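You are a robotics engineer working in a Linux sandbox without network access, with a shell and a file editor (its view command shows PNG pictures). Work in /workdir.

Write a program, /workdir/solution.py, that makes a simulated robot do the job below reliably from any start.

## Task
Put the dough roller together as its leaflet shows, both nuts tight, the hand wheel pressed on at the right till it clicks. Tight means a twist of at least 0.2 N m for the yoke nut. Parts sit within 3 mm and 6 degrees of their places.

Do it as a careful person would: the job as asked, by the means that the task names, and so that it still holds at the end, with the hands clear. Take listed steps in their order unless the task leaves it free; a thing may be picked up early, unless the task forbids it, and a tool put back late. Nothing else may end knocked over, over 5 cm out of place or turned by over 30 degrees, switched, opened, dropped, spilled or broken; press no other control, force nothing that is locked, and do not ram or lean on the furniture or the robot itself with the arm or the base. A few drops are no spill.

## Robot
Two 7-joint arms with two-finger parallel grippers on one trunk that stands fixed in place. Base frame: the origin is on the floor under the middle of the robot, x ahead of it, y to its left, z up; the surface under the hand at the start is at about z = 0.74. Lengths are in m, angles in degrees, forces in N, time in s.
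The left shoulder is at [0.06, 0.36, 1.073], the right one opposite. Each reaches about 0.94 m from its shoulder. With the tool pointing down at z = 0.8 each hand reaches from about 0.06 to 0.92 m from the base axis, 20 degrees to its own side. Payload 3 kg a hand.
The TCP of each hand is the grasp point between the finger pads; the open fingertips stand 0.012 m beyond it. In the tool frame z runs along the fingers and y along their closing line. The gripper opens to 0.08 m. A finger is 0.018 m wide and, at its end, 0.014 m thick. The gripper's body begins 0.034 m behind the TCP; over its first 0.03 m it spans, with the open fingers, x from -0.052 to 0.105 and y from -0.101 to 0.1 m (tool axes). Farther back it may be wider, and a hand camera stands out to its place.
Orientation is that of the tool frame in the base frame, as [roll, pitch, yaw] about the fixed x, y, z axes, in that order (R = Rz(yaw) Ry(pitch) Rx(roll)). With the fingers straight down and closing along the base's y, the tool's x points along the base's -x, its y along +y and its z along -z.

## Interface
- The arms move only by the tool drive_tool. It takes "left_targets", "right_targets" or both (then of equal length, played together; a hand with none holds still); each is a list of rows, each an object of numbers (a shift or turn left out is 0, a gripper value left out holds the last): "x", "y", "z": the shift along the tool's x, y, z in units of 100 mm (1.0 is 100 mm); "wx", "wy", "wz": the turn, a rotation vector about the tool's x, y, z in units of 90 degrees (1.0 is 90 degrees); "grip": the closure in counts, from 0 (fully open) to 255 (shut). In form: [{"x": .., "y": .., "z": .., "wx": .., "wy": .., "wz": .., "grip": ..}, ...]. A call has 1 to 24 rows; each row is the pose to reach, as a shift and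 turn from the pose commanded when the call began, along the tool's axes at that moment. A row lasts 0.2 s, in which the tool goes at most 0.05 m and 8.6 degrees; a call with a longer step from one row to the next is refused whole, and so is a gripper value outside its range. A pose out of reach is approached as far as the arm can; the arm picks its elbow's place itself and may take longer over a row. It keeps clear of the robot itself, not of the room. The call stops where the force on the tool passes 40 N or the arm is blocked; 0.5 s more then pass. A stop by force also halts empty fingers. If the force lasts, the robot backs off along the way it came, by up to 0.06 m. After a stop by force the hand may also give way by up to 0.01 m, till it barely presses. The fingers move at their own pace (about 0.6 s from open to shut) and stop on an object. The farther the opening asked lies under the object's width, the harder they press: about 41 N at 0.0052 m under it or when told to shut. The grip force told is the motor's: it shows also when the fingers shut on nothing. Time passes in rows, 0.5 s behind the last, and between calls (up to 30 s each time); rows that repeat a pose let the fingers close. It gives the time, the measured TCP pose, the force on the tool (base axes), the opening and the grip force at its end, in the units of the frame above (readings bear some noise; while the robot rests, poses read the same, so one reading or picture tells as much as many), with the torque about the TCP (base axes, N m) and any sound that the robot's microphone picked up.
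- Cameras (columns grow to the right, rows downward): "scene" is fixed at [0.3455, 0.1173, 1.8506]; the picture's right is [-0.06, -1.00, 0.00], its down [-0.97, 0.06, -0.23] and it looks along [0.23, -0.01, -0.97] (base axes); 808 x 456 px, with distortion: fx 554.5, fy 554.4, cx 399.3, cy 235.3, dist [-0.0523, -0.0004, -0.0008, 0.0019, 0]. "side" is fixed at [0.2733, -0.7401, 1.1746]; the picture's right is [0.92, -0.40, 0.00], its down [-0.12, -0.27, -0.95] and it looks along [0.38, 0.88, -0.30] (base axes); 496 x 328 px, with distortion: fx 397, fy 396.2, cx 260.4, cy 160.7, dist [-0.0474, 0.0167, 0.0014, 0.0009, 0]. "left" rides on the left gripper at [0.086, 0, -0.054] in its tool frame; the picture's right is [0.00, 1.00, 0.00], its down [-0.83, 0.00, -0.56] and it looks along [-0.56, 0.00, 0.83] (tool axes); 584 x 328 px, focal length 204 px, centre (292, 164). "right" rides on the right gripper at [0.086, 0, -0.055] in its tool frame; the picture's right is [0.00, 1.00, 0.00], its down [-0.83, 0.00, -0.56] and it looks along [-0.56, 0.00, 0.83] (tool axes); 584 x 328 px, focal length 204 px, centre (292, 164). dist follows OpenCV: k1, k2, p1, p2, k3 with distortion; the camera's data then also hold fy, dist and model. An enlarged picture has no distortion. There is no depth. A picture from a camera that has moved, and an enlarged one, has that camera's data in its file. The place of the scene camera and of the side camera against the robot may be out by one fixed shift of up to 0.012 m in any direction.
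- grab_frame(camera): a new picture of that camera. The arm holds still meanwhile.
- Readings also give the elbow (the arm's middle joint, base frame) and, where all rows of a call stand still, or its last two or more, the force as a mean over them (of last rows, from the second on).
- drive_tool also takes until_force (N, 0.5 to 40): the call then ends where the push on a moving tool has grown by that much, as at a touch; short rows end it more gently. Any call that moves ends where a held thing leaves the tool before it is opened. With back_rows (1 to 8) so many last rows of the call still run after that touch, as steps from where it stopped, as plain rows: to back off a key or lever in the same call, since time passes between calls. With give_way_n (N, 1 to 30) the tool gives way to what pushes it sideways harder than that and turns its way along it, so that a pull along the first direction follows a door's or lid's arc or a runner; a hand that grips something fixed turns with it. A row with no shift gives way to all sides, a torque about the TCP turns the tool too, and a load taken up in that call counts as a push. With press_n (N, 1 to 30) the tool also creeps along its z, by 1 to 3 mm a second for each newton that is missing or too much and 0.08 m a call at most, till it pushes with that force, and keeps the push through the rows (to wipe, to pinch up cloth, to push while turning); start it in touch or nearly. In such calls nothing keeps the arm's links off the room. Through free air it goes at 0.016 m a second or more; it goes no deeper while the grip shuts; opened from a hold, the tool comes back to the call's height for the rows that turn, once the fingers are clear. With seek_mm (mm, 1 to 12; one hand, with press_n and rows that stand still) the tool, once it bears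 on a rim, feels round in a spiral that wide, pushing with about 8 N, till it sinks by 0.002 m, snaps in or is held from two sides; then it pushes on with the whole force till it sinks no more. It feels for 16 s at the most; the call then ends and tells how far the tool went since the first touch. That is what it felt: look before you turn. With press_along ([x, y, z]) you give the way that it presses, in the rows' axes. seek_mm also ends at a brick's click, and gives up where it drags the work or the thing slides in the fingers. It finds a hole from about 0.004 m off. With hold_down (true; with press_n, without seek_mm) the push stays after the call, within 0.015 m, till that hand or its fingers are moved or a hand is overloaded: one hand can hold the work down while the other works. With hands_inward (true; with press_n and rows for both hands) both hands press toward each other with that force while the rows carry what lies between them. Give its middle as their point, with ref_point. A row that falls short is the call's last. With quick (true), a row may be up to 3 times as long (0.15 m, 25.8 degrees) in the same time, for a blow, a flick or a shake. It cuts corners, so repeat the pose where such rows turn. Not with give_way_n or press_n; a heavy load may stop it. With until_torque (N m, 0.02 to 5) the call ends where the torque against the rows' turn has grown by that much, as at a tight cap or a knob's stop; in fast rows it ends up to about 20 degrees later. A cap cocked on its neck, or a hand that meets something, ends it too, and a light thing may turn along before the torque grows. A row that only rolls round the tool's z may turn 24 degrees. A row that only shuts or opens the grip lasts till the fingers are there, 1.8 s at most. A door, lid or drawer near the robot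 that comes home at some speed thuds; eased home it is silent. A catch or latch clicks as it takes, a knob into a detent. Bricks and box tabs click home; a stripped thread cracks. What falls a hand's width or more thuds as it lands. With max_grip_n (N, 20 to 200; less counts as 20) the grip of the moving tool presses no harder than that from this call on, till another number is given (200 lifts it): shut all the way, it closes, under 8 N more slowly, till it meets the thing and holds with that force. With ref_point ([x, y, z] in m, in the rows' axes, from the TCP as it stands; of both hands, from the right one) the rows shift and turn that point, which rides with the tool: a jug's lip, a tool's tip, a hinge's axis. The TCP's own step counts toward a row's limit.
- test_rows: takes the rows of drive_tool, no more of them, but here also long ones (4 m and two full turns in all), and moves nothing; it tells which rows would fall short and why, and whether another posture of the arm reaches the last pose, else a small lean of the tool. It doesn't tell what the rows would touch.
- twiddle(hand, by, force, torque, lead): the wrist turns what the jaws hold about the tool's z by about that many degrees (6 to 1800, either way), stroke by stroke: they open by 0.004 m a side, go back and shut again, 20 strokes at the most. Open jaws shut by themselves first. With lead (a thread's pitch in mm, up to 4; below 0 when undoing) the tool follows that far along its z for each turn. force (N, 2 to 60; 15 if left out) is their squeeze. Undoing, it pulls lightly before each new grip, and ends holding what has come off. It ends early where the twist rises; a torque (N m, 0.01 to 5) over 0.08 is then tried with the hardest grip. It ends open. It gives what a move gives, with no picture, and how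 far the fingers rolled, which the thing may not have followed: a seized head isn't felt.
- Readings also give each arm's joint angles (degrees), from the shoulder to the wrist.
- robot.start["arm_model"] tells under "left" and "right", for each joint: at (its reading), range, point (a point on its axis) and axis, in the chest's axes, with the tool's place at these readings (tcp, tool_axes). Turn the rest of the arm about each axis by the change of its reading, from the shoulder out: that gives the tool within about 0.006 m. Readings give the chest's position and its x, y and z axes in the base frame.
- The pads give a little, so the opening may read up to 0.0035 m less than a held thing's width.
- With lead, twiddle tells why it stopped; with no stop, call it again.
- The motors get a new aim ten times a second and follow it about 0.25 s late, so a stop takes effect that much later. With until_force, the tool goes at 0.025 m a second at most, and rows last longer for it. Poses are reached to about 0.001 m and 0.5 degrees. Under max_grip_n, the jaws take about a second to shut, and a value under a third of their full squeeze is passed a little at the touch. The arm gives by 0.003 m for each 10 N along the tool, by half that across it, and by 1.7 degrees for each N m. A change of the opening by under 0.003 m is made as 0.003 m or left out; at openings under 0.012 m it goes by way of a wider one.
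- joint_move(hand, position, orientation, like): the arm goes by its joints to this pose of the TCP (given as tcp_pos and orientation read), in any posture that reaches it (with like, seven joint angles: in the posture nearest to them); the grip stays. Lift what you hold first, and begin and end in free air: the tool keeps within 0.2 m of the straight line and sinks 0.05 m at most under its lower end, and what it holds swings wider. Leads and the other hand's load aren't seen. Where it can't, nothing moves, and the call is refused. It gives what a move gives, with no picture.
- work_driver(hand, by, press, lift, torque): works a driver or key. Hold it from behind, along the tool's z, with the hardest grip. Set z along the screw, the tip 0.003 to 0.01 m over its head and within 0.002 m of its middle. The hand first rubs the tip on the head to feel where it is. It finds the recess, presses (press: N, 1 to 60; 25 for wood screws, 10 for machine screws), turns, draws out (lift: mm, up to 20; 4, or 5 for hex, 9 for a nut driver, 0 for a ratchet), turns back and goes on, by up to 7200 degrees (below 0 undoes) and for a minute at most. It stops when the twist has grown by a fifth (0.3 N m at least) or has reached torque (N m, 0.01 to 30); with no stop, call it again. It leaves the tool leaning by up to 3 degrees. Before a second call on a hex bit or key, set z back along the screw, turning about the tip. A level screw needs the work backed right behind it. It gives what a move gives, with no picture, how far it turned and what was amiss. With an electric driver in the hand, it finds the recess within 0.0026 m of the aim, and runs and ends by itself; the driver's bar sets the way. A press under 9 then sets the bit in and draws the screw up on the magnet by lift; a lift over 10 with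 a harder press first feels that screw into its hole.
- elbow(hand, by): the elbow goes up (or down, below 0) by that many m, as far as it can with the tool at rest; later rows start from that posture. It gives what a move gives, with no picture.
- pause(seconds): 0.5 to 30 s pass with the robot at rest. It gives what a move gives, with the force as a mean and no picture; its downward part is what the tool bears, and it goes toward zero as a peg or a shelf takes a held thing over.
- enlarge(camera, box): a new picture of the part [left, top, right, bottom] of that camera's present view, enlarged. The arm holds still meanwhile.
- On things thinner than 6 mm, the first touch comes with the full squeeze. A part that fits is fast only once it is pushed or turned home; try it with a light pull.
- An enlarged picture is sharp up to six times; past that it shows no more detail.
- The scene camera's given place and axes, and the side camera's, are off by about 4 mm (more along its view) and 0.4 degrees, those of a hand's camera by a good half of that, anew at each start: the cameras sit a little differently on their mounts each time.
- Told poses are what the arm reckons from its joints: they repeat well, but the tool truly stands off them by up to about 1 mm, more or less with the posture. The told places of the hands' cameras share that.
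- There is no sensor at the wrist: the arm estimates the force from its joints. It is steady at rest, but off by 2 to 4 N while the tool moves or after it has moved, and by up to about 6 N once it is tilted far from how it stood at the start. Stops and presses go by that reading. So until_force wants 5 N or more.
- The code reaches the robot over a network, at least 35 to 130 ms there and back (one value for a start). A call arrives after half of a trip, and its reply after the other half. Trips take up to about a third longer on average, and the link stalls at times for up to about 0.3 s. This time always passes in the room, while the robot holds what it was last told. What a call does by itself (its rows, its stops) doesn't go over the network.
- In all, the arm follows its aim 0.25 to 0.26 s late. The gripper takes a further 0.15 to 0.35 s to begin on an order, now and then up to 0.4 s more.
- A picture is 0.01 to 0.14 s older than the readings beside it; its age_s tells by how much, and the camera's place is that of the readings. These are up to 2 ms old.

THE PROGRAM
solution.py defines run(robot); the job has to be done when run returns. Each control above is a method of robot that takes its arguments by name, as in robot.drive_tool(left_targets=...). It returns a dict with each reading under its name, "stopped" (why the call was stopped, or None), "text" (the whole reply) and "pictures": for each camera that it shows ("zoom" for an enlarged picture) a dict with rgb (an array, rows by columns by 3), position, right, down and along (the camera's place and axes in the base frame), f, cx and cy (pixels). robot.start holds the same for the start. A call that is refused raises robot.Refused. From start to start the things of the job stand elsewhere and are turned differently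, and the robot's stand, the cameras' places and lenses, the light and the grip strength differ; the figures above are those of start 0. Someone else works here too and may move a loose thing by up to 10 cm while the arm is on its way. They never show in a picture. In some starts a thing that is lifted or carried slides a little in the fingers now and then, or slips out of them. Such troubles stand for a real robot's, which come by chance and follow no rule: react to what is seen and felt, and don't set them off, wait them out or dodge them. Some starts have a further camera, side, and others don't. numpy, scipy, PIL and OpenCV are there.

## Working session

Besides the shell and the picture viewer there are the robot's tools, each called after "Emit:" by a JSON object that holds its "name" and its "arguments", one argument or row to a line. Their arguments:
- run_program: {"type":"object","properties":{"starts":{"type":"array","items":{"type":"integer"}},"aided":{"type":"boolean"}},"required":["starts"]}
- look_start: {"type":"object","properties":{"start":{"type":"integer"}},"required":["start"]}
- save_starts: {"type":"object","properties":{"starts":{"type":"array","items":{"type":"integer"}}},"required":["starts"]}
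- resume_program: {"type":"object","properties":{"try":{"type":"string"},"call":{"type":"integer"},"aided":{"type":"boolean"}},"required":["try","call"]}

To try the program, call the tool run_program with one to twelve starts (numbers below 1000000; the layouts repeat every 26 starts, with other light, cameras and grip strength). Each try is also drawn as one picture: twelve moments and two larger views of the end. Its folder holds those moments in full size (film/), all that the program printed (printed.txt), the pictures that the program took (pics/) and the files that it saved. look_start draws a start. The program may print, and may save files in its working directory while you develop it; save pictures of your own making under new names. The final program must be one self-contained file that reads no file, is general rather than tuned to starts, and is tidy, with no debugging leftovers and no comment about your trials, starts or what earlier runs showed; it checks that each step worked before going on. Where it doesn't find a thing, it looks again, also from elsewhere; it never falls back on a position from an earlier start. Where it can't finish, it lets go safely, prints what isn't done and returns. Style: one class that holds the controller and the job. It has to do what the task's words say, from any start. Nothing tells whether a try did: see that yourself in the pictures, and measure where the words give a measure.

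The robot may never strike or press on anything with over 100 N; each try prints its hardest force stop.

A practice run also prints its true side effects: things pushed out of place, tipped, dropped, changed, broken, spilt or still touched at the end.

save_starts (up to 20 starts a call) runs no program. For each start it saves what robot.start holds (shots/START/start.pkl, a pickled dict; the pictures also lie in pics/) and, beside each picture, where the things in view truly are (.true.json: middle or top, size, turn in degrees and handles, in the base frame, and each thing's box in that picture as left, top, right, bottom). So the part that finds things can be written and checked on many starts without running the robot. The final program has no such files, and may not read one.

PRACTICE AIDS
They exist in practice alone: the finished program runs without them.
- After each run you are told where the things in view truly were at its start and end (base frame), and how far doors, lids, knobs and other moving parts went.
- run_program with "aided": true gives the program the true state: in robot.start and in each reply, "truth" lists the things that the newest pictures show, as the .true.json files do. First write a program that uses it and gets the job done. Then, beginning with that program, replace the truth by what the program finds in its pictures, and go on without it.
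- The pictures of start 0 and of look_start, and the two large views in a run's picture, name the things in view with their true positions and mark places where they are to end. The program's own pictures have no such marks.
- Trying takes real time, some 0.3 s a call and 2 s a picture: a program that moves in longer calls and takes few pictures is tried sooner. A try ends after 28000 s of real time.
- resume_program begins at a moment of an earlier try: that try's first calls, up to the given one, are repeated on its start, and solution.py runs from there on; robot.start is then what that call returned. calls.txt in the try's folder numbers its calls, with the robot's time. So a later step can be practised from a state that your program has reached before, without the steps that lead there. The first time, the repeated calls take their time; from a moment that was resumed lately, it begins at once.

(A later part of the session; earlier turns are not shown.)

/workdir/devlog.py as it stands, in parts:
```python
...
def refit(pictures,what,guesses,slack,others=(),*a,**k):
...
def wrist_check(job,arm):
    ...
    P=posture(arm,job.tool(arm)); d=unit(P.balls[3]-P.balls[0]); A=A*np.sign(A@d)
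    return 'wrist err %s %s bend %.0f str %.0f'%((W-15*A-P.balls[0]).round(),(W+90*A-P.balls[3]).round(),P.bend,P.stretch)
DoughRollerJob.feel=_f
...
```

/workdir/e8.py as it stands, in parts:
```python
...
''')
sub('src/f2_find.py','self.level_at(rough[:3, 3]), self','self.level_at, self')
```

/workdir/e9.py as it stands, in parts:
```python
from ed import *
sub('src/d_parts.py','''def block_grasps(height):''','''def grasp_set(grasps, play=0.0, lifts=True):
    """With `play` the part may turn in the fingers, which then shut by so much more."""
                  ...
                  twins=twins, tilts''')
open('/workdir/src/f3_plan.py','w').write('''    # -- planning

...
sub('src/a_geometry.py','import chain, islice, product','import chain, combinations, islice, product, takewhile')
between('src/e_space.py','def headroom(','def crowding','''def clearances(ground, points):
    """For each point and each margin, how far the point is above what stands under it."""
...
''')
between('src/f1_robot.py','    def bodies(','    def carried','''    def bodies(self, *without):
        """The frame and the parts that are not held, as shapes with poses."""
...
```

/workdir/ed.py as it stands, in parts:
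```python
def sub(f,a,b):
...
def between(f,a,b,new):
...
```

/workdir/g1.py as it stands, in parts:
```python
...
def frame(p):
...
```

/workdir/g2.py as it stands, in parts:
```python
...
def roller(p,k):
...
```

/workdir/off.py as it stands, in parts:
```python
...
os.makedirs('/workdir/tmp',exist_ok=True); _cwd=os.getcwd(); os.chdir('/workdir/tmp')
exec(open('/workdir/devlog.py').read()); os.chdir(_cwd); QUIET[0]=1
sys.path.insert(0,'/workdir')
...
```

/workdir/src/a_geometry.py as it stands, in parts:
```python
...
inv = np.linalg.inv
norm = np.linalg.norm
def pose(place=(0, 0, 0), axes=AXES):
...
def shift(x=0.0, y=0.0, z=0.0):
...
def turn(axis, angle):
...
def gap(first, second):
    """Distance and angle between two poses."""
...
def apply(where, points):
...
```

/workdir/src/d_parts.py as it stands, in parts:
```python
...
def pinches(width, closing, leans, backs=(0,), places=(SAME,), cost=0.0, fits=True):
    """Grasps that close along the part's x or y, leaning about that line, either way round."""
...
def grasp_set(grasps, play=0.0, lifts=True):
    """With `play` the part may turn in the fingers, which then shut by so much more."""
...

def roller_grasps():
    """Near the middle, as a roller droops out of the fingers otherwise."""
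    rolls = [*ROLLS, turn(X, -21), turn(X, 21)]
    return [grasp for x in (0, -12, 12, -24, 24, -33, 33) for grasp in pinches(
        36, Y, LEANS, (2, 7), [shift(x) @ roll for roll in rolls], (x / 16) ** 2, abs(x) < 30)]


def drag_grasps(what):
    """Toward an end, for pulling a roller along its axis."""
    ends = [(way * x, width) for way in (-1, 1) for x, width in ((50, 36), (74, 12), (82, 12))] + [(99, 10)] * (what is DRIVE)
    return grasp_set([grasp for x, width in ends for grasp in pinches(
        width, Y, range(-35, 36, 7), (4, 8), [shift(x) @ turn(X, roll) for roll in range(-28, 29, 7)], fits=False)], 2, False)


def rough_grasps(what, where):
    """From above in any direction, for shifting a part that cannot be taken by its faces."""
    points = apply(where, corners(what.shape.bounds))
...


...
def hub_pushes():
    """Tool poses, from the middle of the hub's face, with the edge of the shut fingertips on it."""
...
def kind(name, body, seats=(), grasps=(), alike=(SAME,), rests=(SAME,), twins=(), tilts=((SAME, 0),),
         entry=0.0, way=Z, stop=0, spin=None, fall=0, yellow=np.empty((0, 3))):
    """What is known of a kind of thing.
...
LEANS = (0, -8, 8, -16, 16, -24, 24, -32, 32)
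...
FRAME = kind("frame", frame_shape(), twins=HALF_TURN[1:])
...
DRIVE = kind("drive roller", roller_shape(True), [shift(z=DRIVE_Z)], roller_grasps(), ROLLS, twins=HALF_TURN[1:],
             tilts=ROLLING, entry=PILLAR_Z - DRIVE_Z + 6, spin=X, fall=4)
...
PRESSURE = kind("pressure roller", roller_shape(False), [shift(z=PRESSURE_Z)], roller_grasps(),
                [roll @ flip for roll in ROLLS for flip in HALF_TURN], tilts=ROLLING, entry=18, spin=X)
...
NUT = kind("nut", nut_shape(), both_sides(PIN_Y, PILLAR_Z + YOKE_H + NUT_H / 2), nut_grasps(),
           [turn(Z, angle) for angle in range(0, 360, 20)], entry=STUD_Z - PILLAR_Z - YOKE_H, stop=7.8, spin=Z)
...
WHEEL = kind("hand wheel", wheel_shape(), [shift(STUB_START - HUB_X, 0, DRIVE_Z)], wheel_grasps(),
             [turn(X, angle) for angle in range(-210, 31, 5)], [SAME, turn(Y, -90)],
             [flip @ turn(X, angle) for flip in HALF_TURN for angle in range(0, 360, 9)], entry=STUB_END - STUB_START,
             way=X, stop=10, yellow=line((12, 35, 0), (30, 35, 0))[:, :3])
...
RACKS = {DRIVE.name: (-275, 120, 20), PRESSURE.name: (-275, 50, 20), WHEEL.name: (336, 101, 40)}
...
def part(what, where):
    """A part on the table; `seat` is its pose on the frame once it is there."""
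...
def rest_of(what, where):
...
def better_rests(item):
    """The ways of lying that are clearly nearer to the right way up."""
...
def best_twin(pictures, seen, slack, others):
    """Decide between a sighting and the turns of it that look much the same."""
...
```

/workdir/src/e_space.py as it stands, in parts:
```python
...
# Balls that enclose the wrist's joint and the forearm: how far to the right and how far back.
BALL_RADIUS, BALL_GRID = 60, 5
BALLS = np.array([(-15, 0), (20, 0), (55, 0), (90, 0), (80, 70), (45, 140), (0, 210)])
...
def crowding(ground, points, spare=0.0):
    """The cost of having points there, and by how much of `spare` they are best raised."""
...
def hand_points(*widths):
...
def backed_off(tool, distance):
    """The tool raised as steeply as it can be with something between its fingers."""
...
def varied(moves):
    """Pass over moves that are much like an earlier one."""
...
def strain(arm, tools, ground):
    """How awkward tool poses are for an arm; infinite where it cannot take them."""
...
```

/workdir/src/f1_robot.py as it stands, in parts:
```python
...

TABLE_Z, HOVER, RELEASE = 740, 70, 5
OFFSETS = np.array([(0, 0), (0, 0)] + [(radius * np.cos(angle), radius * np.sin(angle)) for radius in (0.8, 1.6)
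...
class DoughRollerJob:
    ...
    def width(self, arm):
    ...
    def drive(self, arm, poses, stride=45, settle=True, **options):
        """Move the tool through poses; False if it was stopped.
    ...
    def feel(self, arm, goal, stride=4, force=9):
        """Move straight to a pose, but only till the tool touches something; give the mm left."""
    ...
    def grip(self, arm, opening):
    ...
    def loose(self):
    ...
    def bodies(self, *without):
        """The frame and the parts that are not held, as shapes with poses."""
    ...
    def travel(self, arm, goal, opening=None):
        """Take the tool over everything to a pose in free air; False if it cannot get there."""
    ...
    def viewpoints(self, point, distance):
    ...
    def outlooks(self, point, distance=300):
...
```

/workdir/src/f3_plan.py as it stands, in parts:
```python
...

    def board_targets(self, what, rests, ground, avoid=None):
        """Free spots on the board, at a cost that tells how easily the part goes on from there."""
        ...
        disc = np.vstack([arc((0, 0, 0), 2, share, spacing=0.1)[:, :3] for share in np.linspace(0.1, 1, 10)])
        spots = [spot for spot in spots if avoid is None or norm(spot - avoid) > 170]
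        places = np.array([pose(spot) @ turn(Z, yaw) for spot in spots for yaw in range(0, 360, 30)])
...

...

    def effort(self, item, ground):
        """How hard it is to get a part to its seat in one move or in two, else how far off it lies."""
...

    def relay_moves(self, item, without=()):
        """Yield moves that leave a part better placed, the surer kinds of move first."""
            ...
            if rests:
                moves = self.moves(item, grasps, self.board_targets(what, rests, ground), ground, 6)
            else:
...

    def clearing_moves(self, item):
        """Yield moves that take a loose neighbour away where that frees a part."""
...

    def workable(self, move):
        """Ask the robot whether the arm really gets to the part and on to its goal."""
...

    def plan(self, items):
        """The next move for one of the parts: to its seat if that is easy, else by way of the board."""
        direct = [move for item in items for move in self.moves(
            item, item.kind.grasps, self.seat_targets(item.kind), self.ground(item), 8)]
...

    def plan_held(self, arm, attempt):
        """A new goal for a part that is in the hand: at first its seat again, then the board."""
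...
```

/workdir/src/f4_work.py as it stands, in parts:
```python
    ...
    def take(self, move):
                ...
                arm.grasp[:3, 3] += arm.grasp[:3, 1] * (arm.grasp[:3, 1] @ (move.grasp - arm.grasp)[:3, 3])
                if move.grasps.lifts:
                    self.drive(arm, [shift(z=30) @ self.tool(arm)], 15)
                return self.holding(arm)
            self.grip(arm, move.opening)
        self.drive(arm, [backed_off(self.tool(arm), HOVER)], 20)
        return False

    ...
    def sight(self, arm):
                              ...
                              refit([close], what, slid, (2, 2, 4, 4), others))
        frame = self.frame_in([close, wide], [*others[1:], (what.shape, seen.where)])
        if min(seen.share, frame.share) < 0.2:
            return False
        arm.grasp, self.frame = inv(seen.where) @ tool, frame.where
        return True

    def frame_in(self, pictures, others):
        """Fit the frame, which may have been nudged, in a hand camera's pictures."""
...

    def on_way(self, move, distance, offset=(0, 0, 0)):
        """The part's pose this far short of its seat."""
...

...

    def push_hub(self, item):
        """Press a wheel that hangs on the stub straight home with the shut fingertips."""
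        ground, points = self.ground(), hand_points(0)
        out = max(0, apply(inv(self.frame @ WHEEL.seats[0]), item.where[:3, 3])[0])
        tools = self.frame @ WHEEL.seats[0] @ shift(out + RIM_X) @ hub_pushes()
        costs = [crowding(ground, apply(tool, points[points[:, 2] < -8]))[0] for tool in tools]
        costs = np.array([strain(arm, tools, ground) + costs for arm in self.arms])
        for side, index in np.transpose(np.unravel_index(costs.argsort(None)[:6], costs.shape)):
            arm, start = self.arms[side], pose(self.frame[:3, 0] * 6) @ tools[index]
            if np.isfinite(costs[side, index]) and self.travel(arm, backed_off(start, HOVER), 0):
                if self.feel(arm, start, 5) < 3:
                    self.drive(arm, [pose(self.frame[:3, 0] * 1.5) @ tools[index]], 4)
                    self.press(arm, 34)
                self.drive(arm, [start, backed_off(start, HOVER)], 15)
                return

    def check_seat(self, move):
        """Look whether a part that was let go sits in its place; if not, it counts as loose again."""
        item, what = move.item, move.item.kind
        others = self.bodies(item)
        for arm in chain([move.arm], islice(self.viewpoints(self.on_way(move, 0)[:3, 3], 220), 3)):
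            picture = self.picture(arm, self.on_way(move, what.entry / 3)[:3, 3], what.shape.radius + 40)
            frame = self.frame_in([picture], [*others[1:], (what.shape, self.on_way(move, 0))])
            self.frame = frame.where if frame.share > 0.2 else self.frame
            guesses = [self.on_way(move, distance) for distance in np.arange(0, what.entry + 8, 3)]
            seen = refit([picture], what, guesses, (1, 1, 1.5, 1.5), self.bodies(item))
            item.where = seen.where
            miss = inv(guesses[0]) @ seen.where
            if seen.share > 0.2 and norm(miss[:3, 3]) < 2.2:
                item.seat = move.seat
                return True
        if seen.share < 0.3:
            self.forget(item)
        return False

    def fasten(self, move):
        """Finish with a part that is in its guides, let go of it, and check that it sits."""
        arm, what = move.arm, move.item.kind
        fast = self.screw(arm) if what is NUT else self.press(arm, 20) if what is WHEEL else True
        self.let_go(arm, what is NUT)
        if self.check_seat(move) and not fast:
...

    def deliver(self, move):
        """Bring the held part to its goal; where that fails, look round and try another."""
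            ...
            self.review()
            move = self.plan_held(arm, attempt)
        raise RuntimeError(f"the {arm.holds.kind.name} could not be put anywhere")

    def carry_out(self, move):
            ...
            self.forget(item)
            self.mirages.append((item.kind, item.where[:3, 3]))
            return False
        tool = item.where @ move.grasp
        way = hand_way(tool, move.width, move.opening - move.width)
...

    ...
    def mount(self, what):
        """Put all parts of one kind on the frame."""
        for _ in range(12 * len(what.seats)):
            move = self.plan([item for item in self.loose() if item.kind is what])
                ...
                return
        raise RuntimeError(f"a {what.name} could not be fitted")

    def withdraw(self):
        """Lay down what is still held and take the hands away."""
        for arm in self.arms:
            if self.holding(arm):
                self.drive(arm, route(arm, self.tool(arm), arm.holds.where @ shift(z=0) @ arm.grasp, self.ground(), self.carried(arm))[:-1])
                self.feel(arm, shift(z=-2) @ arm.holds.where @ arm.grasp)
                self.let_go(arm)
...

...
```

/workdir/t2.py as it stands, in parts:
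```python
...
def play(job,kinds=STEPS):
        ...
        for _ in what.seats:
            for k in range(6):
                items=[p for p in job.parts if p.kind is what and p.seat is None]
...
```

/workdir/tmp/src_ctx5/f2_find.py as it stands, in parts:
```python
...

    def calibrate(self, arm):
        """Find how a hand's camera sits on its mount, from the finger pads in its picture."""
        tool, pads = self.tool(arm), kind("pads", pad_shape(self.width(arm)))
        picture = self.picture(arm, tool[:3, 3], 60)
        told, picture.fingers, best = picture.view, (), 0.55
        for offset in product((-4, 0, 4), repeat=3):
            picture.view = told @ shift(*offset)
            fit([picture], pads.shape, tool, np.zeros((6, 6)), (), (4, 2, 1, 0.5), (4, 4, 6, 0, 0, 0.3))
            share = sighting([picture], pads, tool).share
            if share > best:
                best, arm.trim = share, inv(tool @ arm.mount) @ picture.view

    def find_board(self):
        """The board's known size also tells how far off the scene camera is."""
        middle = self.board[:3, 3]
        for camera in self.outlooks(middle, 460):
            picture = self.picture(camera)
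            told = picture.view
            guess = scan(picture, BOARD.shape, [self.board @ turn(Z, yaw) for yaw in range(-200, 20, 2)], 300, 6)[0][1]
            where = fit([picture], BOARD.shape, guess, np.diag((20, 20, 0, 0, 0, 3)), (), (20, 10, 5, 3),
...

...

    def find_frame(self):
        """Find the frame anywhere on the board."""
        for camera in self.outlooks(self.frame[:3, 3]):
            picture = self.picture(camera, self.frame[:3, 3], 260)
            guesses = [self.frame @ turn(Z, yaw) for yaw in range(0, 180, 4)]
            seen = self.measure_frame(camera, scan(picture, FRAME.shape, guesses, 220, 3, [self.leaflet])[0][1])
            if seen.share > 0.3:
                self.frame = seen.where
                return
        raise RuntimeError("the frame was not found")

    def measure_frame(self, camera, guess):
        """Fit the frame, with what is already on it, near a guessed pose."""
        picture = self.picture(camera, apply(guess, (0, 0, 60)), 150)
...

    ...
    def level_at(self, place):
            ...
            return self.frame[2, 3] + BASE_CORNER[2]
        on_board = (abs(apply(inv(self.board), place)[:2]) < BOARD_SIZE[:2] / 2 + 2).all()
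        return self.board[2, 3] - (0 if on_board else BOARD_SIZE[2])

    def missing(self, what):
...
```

```bash
cd /workdir; export OMP_NUM_THREADS=1; python3 - <<'E'
from ed import *
# ---- calibration
between('src/f2_find.py','    def calibrate(self, arm):','    def find_board','''    def calibrate(self, arm):
        """Find how a hand's camera sits on its mount, from the finger pads in its picture."""
        for backdrop in (None, *arm.perches[::3]):
            if backdrop is not None:
                self.travel(arm, backdrop)
            tool, pads = self.tool(arm), kind("pads", pad_shape(self.width(arm)))
            picture = self.picture(arm, tool[:3, 3], 60)
            told, picture.fingers, sightings = picture.view, (), []
            for offset in product((-4, 0, 4), (-4, 0, 4), (-8, -4, 0, 4, 8)):
                picture.view = told @ shift(*offset)
                fit([picture], pads.shape, tool, np.zeros((6, 6)), (), (4, 2, 1, 0.5), (4, 4, 6, 0, 0, 0.3))
                sightings.append(Record(**vars(sighting([picture], pads, tool)), view=picture.view))
            best = max(sightings, key=lambda seen: seen.evidence)
            if best.share > (0.5 if backdrop is None else 0.35):
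                arm.trim = inv(tool @ arm.mount) @ best.view
                return
        raise RuntimeError(f"the {arm.name} hand's camera does not show the fingers")

''')
between('src/f2_find.py','    def find_frame(self):','    def measure_frame','''    def find_frame(self):
        """Find the frame where it was, or else anywhere on the board."""
        for camera in self.outlooks(self.frame[:3, 3]):
            picture = self.picture(camera, self.frame[:3, 3], 260)
            guesses = [self.frame @ turn(Z, yaw) for yaw in range(0, 180, 4)]
            match = scan(picture, FRAME.shape, guesses, 220, 3, [self.leaflet])[0]
            seen = likeliest([self.measure_frame(camera, guess) for guess in distinct([match, (0, self.frame)], 2, 15, 4)])
            if seen.share > 0.3:
                self.frame = seen.where
                return
        raise RuntimeError("the frame was not found")

''')
sub('src/f1_robot.py','''        for arm in self.arms:
            hiding =''','''        for arm in sorted(self.arms, key=lambda arm: -gap(self.tool(arm), arm.home)[0]):
            hiding =''')
# ---- planner
between('src/f3_plan.py','    def effort(self, item, ground):','    def relay_moves','''    def relay_targets(self, what, rests, ground):
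        for rest in rests:
            key = what.name, rest.tobytes()
            if key not in ground.targets:
                ground.targets[key] = self.board_targets(what, [rest], ground)
        return [target for rest in rests for target in ground.targets[what.name, rest.tobytes()]]

    def effort(self, item, ground):
        """How hard it is to get a part to its seat in one move or in two, else how far off it lies."""
        what = item.kind
        for move in self.moves(item, what.grasps, self.seat_targets(what), ground, 1):
            return move.cost
        targets = self.relay_targets(what, better_rests(item) or what.rests[:1], ground)
        remoteness = min(norm(item.where[:3, 3] - arm.shoulder) for arm in self.arms)
        return 25 + min((move.cost for move in self.moves(item, what.grasps, targets, ground, 1)), default=remoteness / 3)

''')
sub('src/f3_plan.py','moves = self.moves(item, grasps, self.board_targets(what, rests, ground), ground, 6)','moves = self.moves(item, grasps, self.relay_targets(what, rests, ground), ground, 6)')
between('src/f3_plan.py','    def clearing_moves(self, item):','    def workable','''    def seat_moves(self, item, without=()):
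        return self.moves(item, item.kind.grasps, self.seat_targets(item.kind), self.ground(item, *without), 8)

    def clearing_moves(self, item):
        """Yield moves that take a loose neighbour away where that frees a part."""
        place = item.where[:3, 3]
        others = [other for other in self.loose() if other is not item and other.kind is not WHEEL]
        others = sorted(others, key=lambda other: norm(other.where[:3, 3] - place) - other.kind.shape.radius)[:4]
        for group in chain(combinations(others, 1), combinations(others[:3], 2)):
            if any(map(self.workable, chain(self.seat_moves(item, group), self.relay_moves(item, group)))):
                other, ground = group[0], self.ground(group[0])
                berth = max(170, norm(other.where[:3, 3] - place) + 50)
                targets = self.board_targets(other.kind, [rest_of(other.kind, other.where)], ground, place, berth)
                for grasps in (other.kind.grasps, rough_grasps(other.kind, other.where)):
                    yield from self.moves(other, grasps, targets, ground, 3)

''')
sub('src/f3_plan.py','def board_targets(self, what, rests, ground, avoid=None):','def board_targets(self, what, rests, ground, avoid=0, berth=0):')
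sub('src/f3_plan.py','if avoid is None or norm(spot - avoid) > 170]','if norm(spot - avoid) > berth]')
between('src/f3_plan.py','        direct = [move for item in items','        easy =','''        direct = sorted(chain(*map(self.seat_moves, items)), key=lambda move: move.cost)
''')
between('src/f3_plan.py','    def plan_held(',None,'''    def plan_held(self, move, attempt):
        """A new goal for a part in the hand: its seat once more, then the board, or else where it came from."""
        arm, item, what, ground = move.arm, move.item, move.item.kind, self.ground()
        grasps = grasp_set([(arm.grasp, arm.width + 0.7, 0, True)])
        costs = np.array([[0 if other is arm else np.inf] for other in self.arms])
        again = move.seat is not None and (attempt == 0 or what is WHEEL)
        spots = self.board_targets(what, what.rests, ground)
        for spot in spots:
            spot.poses = shift(z=2) @ spot.poses
        moves = chain(self.placings(what, grasps, self.seat_targets(what) if again else [], costs, ground),
                      islice(varied(self.placings(what, grasps, spots, costs, ground)), attempt, None))
        changes = next(moves, Record(goal=item.where, seat=None))
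        return Record(**{**vars(move), **vars(changes)})

''')
# ---- handling
sub('src/f4_work.py','''                if move.grasps.lifts:
                    self.drive(arm, [shift(z=30) @ self.tool(arm)], 15)
                return self.holding(arm)
            self.grip(arm, move.opening)
''','''                if not move.grasps.lifts or self.feel(arm, shift(z=30) @ self.tool(arm), 5, 16) < 10:
                    return self.holding(arm)
                self.feel(arm, tool)
                arm.holds = None
            self.grip(arm, move.opening)
''')
sub('src/f4_work.py','''        if min(seen.share, frame.share) < 0.2:
            return False
        arm.grasp, self.frame = inv(seen.where) @ tool, frame.where
        return True
''','''        if seen.share > 0.2:
            arm.grasp = inv(seen.where) @ tool
        return seen.share > 0.2 and frame
''')
sub('src/f4_work.py','''frame = self.frame_in([close, wide],''','''frame = self.follow_frame([close, wide],''')
between('src/f4_work.py','    def frame_in(','    def on_way','''    def follow_frame(self, pictures, others):
        """Fit the frame, which may have been nudged, in a hand camera's pictures; False if it is gone."""
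        seen = clearly_better(*(refit(pictures, FRAME, [self.frame], (slack, 0.7, 0.1, slack / 2), others, reaches)
                                for slack, reaches in ((1.5, (3, 1.5, 0.8)), (5, (10, 5, 3, 1.5, 0.8)))))
        if seen.share > 0.2:
            self.frame = seen.where
        return seen.share > 0.2 or seen.evidence > -15

''')
between('src/f4_work.py','    def push_hub(','    def deliver','''    def push_hub(self, item):
        """Press a wheel that hangs on the stub straight home with the shut fingertips."""
        ground, points = self.ground(), hand_points(0)
        out = max(0, apply(inv(self.frame @ WHEEL.seats[0]), item.where[:3, 3])[0])
        tools = self.frame @ WHEEL.seats[0] @ shift(out + RIM_X) @ hub_pushes()
        costs = [crowding(ground, apply(tool, points[points[:, 2] < -8]))[0] for tool in tools]
        costs = np.array([strain(arm, tools, ground) + costs for arm in self.arms])
        for side, index in np.transpose(np.unravel_index(costs.argsort(None)[:6], costs.shape)):
            arm, start = self.arms[side], pose(self.frame[:3, 0] * 7) @ tools[index]
            if np.isfinite(costs[side, index]) and self.travel(arm, backed_off(start, HOVER), 0):
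                if self.feel(arm, start, 5) < 3:
                    self.drive(arm, [pose(self.frame[:3, 0]) @ tools[index]], 3)
                    self.press(arm, 34)
                self.drive(arm, [start, backed_off(start, HOVER)], 15)
                break
        return "snap" in self.sounds

    def screw_again(self, move):
        arm, tool = move.arm, move.item.where @ move.grasp
        tight = self.travel(arm, backed_off(tool, HOVER), move.opening) and self.feel(arm, tool, 5) < 3 and self.screw(arm)
        self.drive(arm, [backed_off(self.tool(arm), HOVER)], 20)
        return tight

    def check_seat(self, move):
        """How far from its seat a part that was let go is, in the frame's axes; None if it does not show."""
        item, what = move.item, move.item.kind
        for arm in chain([move.arm], islice(self.viewpoints(self.on_way(move, 0)[:3, 3], 220), 3)):
            picture = self.picture(arm, self.on_way(move, what.entry / 3)[:3, 3], what.shape.radius + 40)
            self.follow_frame([picture], [*self.bodies(item)[1:], (what.shape, self.on_way(move, 0))])
            guesses = [self.on_way(move, distance) for distance in np.arange(0, what.entry + 8, 3)]
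            seen = refit([picture], what, guesses, (1, 1, 1.5, 1.5), self.bodies(item))
            if what is WHEEL:
                seen = best_twin([picture], seen, (1, 1, 1.5, 1.5), self.bodies(item))
            item.where = seen.where
            miss = apply(inv(self.frame), seen.where[:3, 3]) - move.seat[:3, 3]
            if seen.share > 0.2 and norm(miss) < SEATED or seen.share > 0.3 and what.stop:
                return miss
        return miss if seen.share > 0.3 else None

    def fasten(self, move):
        """Finish with a part that is in its guides, let go of it, and check that it sits."""
        arm, item, what = move.arm, move.item, move.item.kind
        fast = self.screw(arm) if what is NUT else self.press(arm, 20) if what is WHEEL else True
        self.let_go(arm, what is NUT)
        for _ in range(4):
            miss = self.check_seat(move)
            if miss is None:
                self.forget(item)
            elif fast and norm(miss) < SEATED + (what is WHEEL):
                item.seat = move.seat
            elif what.stop and norm(np.cross(miss, what.way)) < 3.5:
                fast = self.push_hub(item) if what is WHEEL else self.screw_again(move)
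                continue
            return item.seat is not None
        raise RuntimeError(f"the {what.name} does not go fast")

''')
sub('src/f1_robot.py','TABLE_Z, HOVER, RELEASE = 740, 70, 5','TABLE_Z, HOVER, RELEASE, SEATED = 740, 70, 5, 2.2')
sub('src/f4_work.py','move = self.plan_held(arm, attempt)','move = self.plan_held(move, attempt)')
sub('src/f4_work.py','''            self.mirages.append((item.kind, item.where[:3, 3]))
''','''            self.mirages.append((item.kind, item.where[:3, 3]))
            self.setbacks.append((arm, planned))
''')
between('src/f4_work.py','        for _ in range(12 * len(what.seats)):','        raise RuntimeError(f"a {what.name} could','''        dead_ends, self.sounds = 0, ""
        for _ in range(12 * len(what.seats)):
            move = self.plan([item for item in self.loose() if item.kind is what])
            dead_ends = 0 if move else dead_ends + 1
            if dead_ends > 3:
                break
            if not (move and self.carry_out(move)):
                self.review()
            if not self.to_do(what):
                return
''')
sub('src/f4_work.py','arm.holds.where @ shift(z=0) @ arm.grasp','arm.holds.where @ arm.grasp')
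E
(python3 t2.py 0 1 2 3 4 5 6 > tmp/o1.txt 2>&1 &) ; python3 t2.py 7 8 9 10 11 12 > tmp/o2.txt 2>&1; sleep 20; cat tmp/o1.txt tmp/o2.txt
```

```text
0 11s bea:l4 rough(bea l 32 m90) relay(bea r 9 m90) bea:l5 dri:l1 spa:r0 spa:l1 pre:l0 yok:l0 yok:r1 nut:r0 nut:l0 chu:l0 chu:l1 han:r1
1 22s bea:l4 bea:r4 drag(dri l 7 m0) drag(dri l 5 m0) drag(dri l 6 m0) relay(dri l 9 m0) dri:l0 spa:l0 spa:l3 pre:l2 yok:l1 yok:l1 nut:l0 nut:l0 chu:l0 chu:l1 han:r1
2 8s bea:l4 bea:l4 dri:l0 spa:l0 spa:l7 pre:l0 yok:l0 yok:l1 nut:l0 nut:l0 chu:r0 chu:l0 han:r0
3 12s bea:l4 rough(bea r 6 m0) bea:r4 drag(dri r 2 m0) dri:r3 spa:r0 relay(spa l 1 m0) spa:l0 pre:r3 yok:l0 yok:r1 nut:l0 nut:r2 chu:r1 chu:l1 han:r1
4 34s bea:l4 bea:l8 relay(pre l 2 m0) relay(spa l 1 m0) drag(dri l 6 m0) drag(dri l 5 m0) drag(dri l 5 m0) relay(dri l 9 m0) LOOP spa:l0 rough(spa l 33 m90) relay(spa l 3 m90) spa:r0 pre:l0 yok:r0 relay(yok l 1 m4) yok:r0 nut:l0 nut:r1 chu:l0 chu:l0 han:r3
5 9s bea:l5 bea:l6 dri:l0 spa:l1 spa:r3 pre:l0 yok:l1 yok:l1 nut:l1 relay(nut r 1 m0) nut:l0 chu:l1 chu:l2 han:l0
6 10s bea:l8 relay(bea l 33 m90) relay(bea l 9 m90) bea:r4 dri:l0 spa:l0 spa:l5 pre:l0 yok:r1 yok:l2 nut:l1 nut:l5 chu:l1 chu:l1 han:l0
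7 13s bea:r4 bea:l9 drag(dri l 2 m0) dri:l4 spa:l0 spa:r2 pre:l1 yok:l0 rough(yok r 5 m0) yok:r0 nut:l0 nut:l0 chu:l0 chu:l1 han:r1
8 10s bea:l4 bea:l4 dri:l1 spa:l1 spa:l4 pre:l0 yok:l3 relay(yok r 1 m0) yok:l0 nut:l1 nut:l2 chu:l1 chu:l1 han:r1
9 33s bea:l4 relay(bea l 32 m90) relay(bea l 7 m90) bea:r4 relay(pre l 2 m0) drag(dri l 8 m0) relay(spa l 1 m0) drag(dri l 10 m0) relay(dri l 9 m0) dri:l0 spa:l0 spa:l0 pre:l0 yok:r0 yok:l1 nut:l0 relay(nut l 0 m0) nut:l0 chu:l0 chu:l1 han:r1
10 25s bea:l5 bea:l12 drag(dri l 7 m0) drag(dri l 5 m0) drag(dri l 6 m0) relay(dri l 9 m0) dri:l0 spa:l1 spa:l1 pre:l2 relay(yok r 1 m0) yok:l0 relay(yok l 1 m0) yok:l0 nut:l0 nut:l0 chu:l0 chu:r1 han:r1
11 9s bea:l6 relay(bea l 8 m90) bea:l4 dri:l0 spa:r0 spa:l0 pre:l0 yok:r0 yok:l0 nut:l0 nut:r0 chu:r0 chu:l1 han:r0
12 7s bea:l5 bea:l9 dri:l0 spa:l0 spa:l7 pre:l0 yok:l1 yok:l2 nut:l1 nut:l1 chu:l1 chu:l2 han:l0
```

```bash
cd /workdir; export OMP_NUM_THREADS=1; sed -i 's/for k in range(6):/for k in range(10):/' t2.py; cat > t23.py <<'E'
from t2 import *
s=int(sys.argv[1]); rng=np.random.default_rng(int(sys.argv[2])); n=int(sys.argv[3])
for k in range(n):
    job=plan_job(s); x,y,yaw=rng.uniform(-60,60),rng.uniform(-30,66),rng.uniform(-180,180)
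    job.frame=job.board@shift(x,y)@turn(Z,yaw)
    for i,p in enumerate(job.parts):
        if p.kind not in (DRIVE,PRESSURE,WHEEL): p.where=shift(5000+100*i,5000)@p.where
    t=time.time(); out=play(job,[DRIVE,PRESSURE,NUT,WHEEL] if 0 else [DRIVE,PRESSURE,WHEEL])
    w=[p for p in job.parts if p.kind is WHEEL][0]; w.seat=WHEEL.seats[0]@turn(X,-40)
    g,points=job.ground(),hand_points(0); tools=job.frame@WHEEL.seats[0]@shift(2+RIM_X)@hub_pushes()
    c=[crowding(g,apply(tool,points[points[:,2]<-8]))[0] for tool in tools]; c=np.array([strain(a,tools,g)+c for a in job.arms])
    print(s,'(%.0f %.0f %.0f)'%(x,y,yaw),'%.0fs'%(time.time()-t),' '.join(out).replace(' m0',''),'hub %.1f'%c.min(),flush=True)
E
(python3 t23.py 4 1 12 > tmp/o1.txt 2>&1 &) ; timeout 560 python3 t23.py 4 2 12 > tmp/o2.txt 2>&1; cat tmp/o1.txt tmp/o2.txt
```

```text
4 (1 61 -128) 9s relay(pre l 2) drag(dri l 5) drag(dri l 5) dri:l10 pre:l0 han:r2 hub 0.2
4 (54 -0 -28) 4s drag(dri l 4) dri:l9 pre:l2 han:r0 hub 0.4
4 (39 9 18) 11s relay(pre l 2) drag(dri l 6) drag(dri l 4) dri:l5 pre:l0 han:r0 hub 0.2
4 (-57 42 14) 11s FAIL drive roller[-271.  120.   18.] pre:l2 han:r0 hub 0.2
4 (-20 46 -71) 19s relay(pre l 2) drag(dri l 5) FAIL drive roller[-241.  120.   18.] pre:l0 han:r0 hub 0.3
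4 (-6 -17 -35) 6s drag(dri l 6) drag(dri l 6) dri:l9 pre:l3 han:r0 hub 0.4
4 (-36 -5 90) 26s drag(dri l 6) FAIL drive roller[-226.  120.   18.] pre:l2 han:r1 hub 0.5
4 (-26 17 173) 10s FAIL drive roller[-271.  120.   18.] pre:l3 han:l2 hub 0.8
4 (55 40 15) 15s drag(dri l 6) relay(dri l 12) dri:l0 pre:l2 han:r0 hub 0.3
4 (-27 -15 169) 10s FAIL drive roller[-271.  120.   18.] pre:l3 han:l2 hub 0.5
4 (2 -19 44) 5s drag(dri l 9) drag(dri l 4) dri:l4 pre:l3 han:r0 hub 0.2
4 (33 29 150) 4s drag(dri l 8) dri:l9 pre:l2 han:l2 hub 1.5
4 (-29 -1 113) 31s drag(dri l 7) relay(pre l 2) drag(dri l 6) drag(dri l 7) relay(dri l 7) dri:l0 pre:l0 relay(han l 1 m1) han:r1 hub 1.9
4 (-49 28 82) 9s FAIL drive roller[-271.  120.   18.] pre:l3 han:r3 hub 0.5
4 (-37 -25 -81) 16s drag(dri l 9) relay(pre l 2) drag(dri l 8) drag(dri l 7) dri:l9 pre:l0 han:r1 hub 0.2
4 (19 24 -126) 3s drag(dri l 9) dri:l8 pre:l2 han:r2 hub 0.2
4 (-8 34 -28) 19s drag(dri l 7) FAIL drive roller[-241.  120.   18.] pre:l2 han:r0 hub 0.4
4 (16 63 66) 10s relay(pre l 2) drag(dri l 6) drag(dri l 6) dri:l5 pre:l0 han:r4 hub 0.5
4 (-13 -12 -55) 30s drag(dri l 8) FAIL drive roller[-226.  120.   18.] pre:l2 han:r0 hub 0.4
4 (1 56 99) 22s drag(dri l 7) FAIL drive roller[-226.  120.   18.] pre:l2 relay(han l 0 m1) han:r0 hub 3.5
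4 (-22 59 -10) 23s relay(pre l 2) drag(dri l 5) FAIL drive roller[-241.  120.   18.] pre:l0 han:r0 hub 0.3
4 (23 -20 -142) 4s drag(dri l 8) dri:l7 pre:l2 han:r1 hub 0.2
4 (-36 55 65) 8s FAIL drive roller[-271.  120.   18.] pre:l3 han:r3 hub 0.5
4 (42 32 -34) 4s drag(dri l 5) dri:l7 pre:l2 han:r0 hub 0.4
```

```bash
cd /workdir; export OMP_NUM_THREADS=1; python3 - <<'E'
from ed import *
between('src/d_parts.py','def roller_grasps():','def rough_grasps','''def roller_grasps():
    """Near the middle, as a roller droops out of the fingers otherwise."""
    rolls = [turn(X, roll) for roll in (0, -6, 6, -12, 12, -18, 18, -21, 21, -24, 24)]
    return [grasp for x in (0, -12, 12, -24, 24, -32, 32) for back, cost in ((2, 0), (7, 0.3), (9, 2)) for grasp in pinches(
        36, Y, LEANS, (back,), [shift(x) @ roll for roll in rolls], cost + (x / 16) ** 2, abs(x) < 30)]


def drag_grasps(what):
    """Toward an end, for pulling a roller along its axis."""
    ends = [(way * x, width) for way in (-1, 1) for x, width in ((38, 36), (53, 36), (72, 12), (82, 12))]
    rolls = [turn(X, roll) for roll in range(-28, 29, 4)]
    return grasp_set([grasp for x, width in ends + [(99, 10)] * (what is DRIVE) for grasp in pinches(
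        width, Y, range(-35, 36, 7), (4, 8, 10), [shift(x) @ roll for roll in rolls], fits=False)], 2, False)


''')
sub('src/f2_find.py','''        on_board = (abs(apply(inv(self.board), place)[:2]) < BOARD_SIZE[:2] / 2 + 2).all()
        return self.board[2, 3] - (0 if on_board else BOARD_SIZE[2])
''','''        local = apply(inv(self.board), place)
        if any((abs(local - RACKS[roller.name]) < (20, 8, 8)).all() for roller in (DRIVE, PRESSURE)):
            return self.board[2, 3] + 2
        return self.board[2, 3] - (0 if (abs(local[:2]) < BOARD_SIZE[:2] / 2 + 2).all() else BOARD_SIZE[2])
''')
sub('src/e_space.py','BALL_RADIUS, BALL_GRID = 60, 5','BALL_RADIUS, BALL_GRID = 58, 5')
sub('devlog.py',"P.bend,P.stretch)","P.bend,P.stretch)+' Q %s %s'%(arm.name,job.reading[arm.name+'_joint angles'])")
E
sed -i 's/    for i,p in enumerate(job.parts):/    for i,p in enumerate(job.parts):\n        if p.kind.spin is X: p.where=job.board@pose(RACKS[p.kind.name])/' t23.py
(python3 t23.py 4 1 12 > tmp/o1.txt 2>&1 &) ; timeout 560 python3 t23.py 4 2 12 > tmp/o2.txt 2>&1; sleep 10; cat tmp/o1.txt tmp/o2.txt
```

```text
4 (1 61 -128) 8s drag(dri l 6) drag(dri l 5) dri:l6 pre:l2 han:r2 hub 0.2
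4 (54 -0 -28) 5s drag(dri l 3) dri:l9 pre:l2 han:r0 hub 0.4
4 (39 9 18) 25s drag(dri l 5) relay(dri l 10) dri:l0 pre:l2 han:r0 hub 0.2
4 (-57 42 14) 21s FAIL drive roller[-275.  120.   20.] pre:l2 han:r0 hub 0.2
4 (-20 46 -71) 23s drag(dri l 8) FAIL drive roller[-245.  120.   18.] pre:l2 han:r0 hub 0.3
4 (-6 -17 -35) 10s drag(dri l 4) drag(dri l 3) dri:l9 pre:l2 han:r0 hub 0.4
4 (-36 -5 90) 9s drag(dri l 5) drag(dri l 4) dri:l11 pre:l2 han:r1 hub 0.5
4 (-26 17 173) 30s relay(pre l 2) drag(dri l 10) FAIL drive roller[-245.  120.   18.] pre:l0 han:l2 hub 0.8
4 (55 40 15) 4s drag(dri l 4) dri:l11 pre:l2 han:r0 hub 0.3
4 (-27 -15 169) 21s drag(dri l 12) FAIL drive roller[-245.  120.   18.] pre:l3 han:l2 hub 0.5
4 (2 -19 44) 4s drag(dri l 8) dri:l10 pre:l2 han:r0 hub 0.2
4 (33 29 150) 5s drag(dri l 3) dri:l11 pre:l2 han:l2 hub 1.5
4 (-29 -1 113) 36s drag(dri l 4) drag(dri l 5) relay(dri l 9) dri:l0 pre:l2 relay(han l 1 m1) han:r1 hub 1.9
4 (-49 28 82) 13s FAIL drive roller[-275.  120.   20.] pre:l2 han:r3 hub 0.5
4 (-37 -25 -81) 9s drag(dri l 4) drag(dri l 5) dri:l11 pre:l2 han:r1 hub 0.2
4 (19 24 -126) 4s drag(dri l 6) dri:l8 pre:l2 han:r2 hub 0.2
4 (-8 34 -28) 30s drag(dri l 5) drag(dri l 5) relay(dri l 8) dri:l0 pre:l2 han:r0 hub 0.4
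4 (16 63 66) 25s drag(dri l 6) relay(dri l 10) dri:r0 pre:l2 han:r4 hub 0.5
4 (-13 -12 -55) 9s drag(dri l 4) drag(dri l 4) dri:l10 pre:l2 han:r0 hub 0.4
4 (1 56 99) 31s drag(dri l 6) relay(dri l 8) dri:r0 pre:l2 relay(han l 0 m1) han:r0 hub 2.8
4 (-22 59 -10) 39s relay(pre l 2) drag(dri l 6) FAIL drive roller[-245.  120.   18.] pre:l0 han:r0 hub 0.3
4 (23 -20 -142) 4s drag(dri l 5) dri:l9 pre:l2 han:r1 hub 0.2
4 (-36 55 65) 24s relay(pre l 2) drag(dri l 10) FAIL drive roller[-245.  120.   18.] pre:l0 han:r3 hub 0.5
4 (42 32 -34) 6s drag(dri l 4) dri:l7 pre:l2 han:r0 hub 0.4
```

```bash
cd /workdir; ls; cat build.sh; wc -l src/*.py; ls runs | tail -12
```

```text
build.sh
cal_left0.pkl
cams.py
dev.py
devlog.py
e1.py
e2.py
e3.py
e4.py
e5.py
e6.py
e7.py
e8.py
e9.py
ed.py
empty.py
emu.py
ex1.py
ex2.py
ex3.py
ex4.py
exlib.py
g1.py
g1b.py
g2.py
geo.py
kin_test.py
lg.py
mont.py
off.py
pics
pm.py
runs
sf.py
shots
show.py
solution.py
src
start0
t1.py
t10.py
t11.py
t12.py
t13.py
t14.py
t15.py
t16.py
t17.py
t18.py
t19.py
t2.py
t20.py
t21.py
t22.py
t23.py
t3.py
t4.py
t5.py
t6.py
t7.py
t8.py
t9.py
t_kin.py
t_v1.py
t_v2.py
tmp
v
x1.py
x2.py
x3.py
x4.py
x5.py
x6.py
x7.py
x8.py
#!/bin/sh
# build.sh -> final ; build.sh x.py -> dev build with logging and x.py
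cd /workdir
if [ -z "$1" ]; then cat src/*.py > solution.py; else cat src/*.py devlog.py "$@" > solution.py; fi
python3 -c "import ast;ast.parse(open('solution.py').read())"
   78 src/a_geometry.py
  230 src/b_shapes.py
  256 src/c_vision.py
  223 src/d_parts.py
  241 src/e_space.py
  155 src/f1_robot.py
  145 src/f2_find.py
  173 src/f3_plan.py
  277 src/f4_work.py
 1778 total
020_start0
020_start1
020_start3
020_start4
020_start6
020_start9
021_start4
022_start3
023_start2
023_start28
023_start54
024_start0
```

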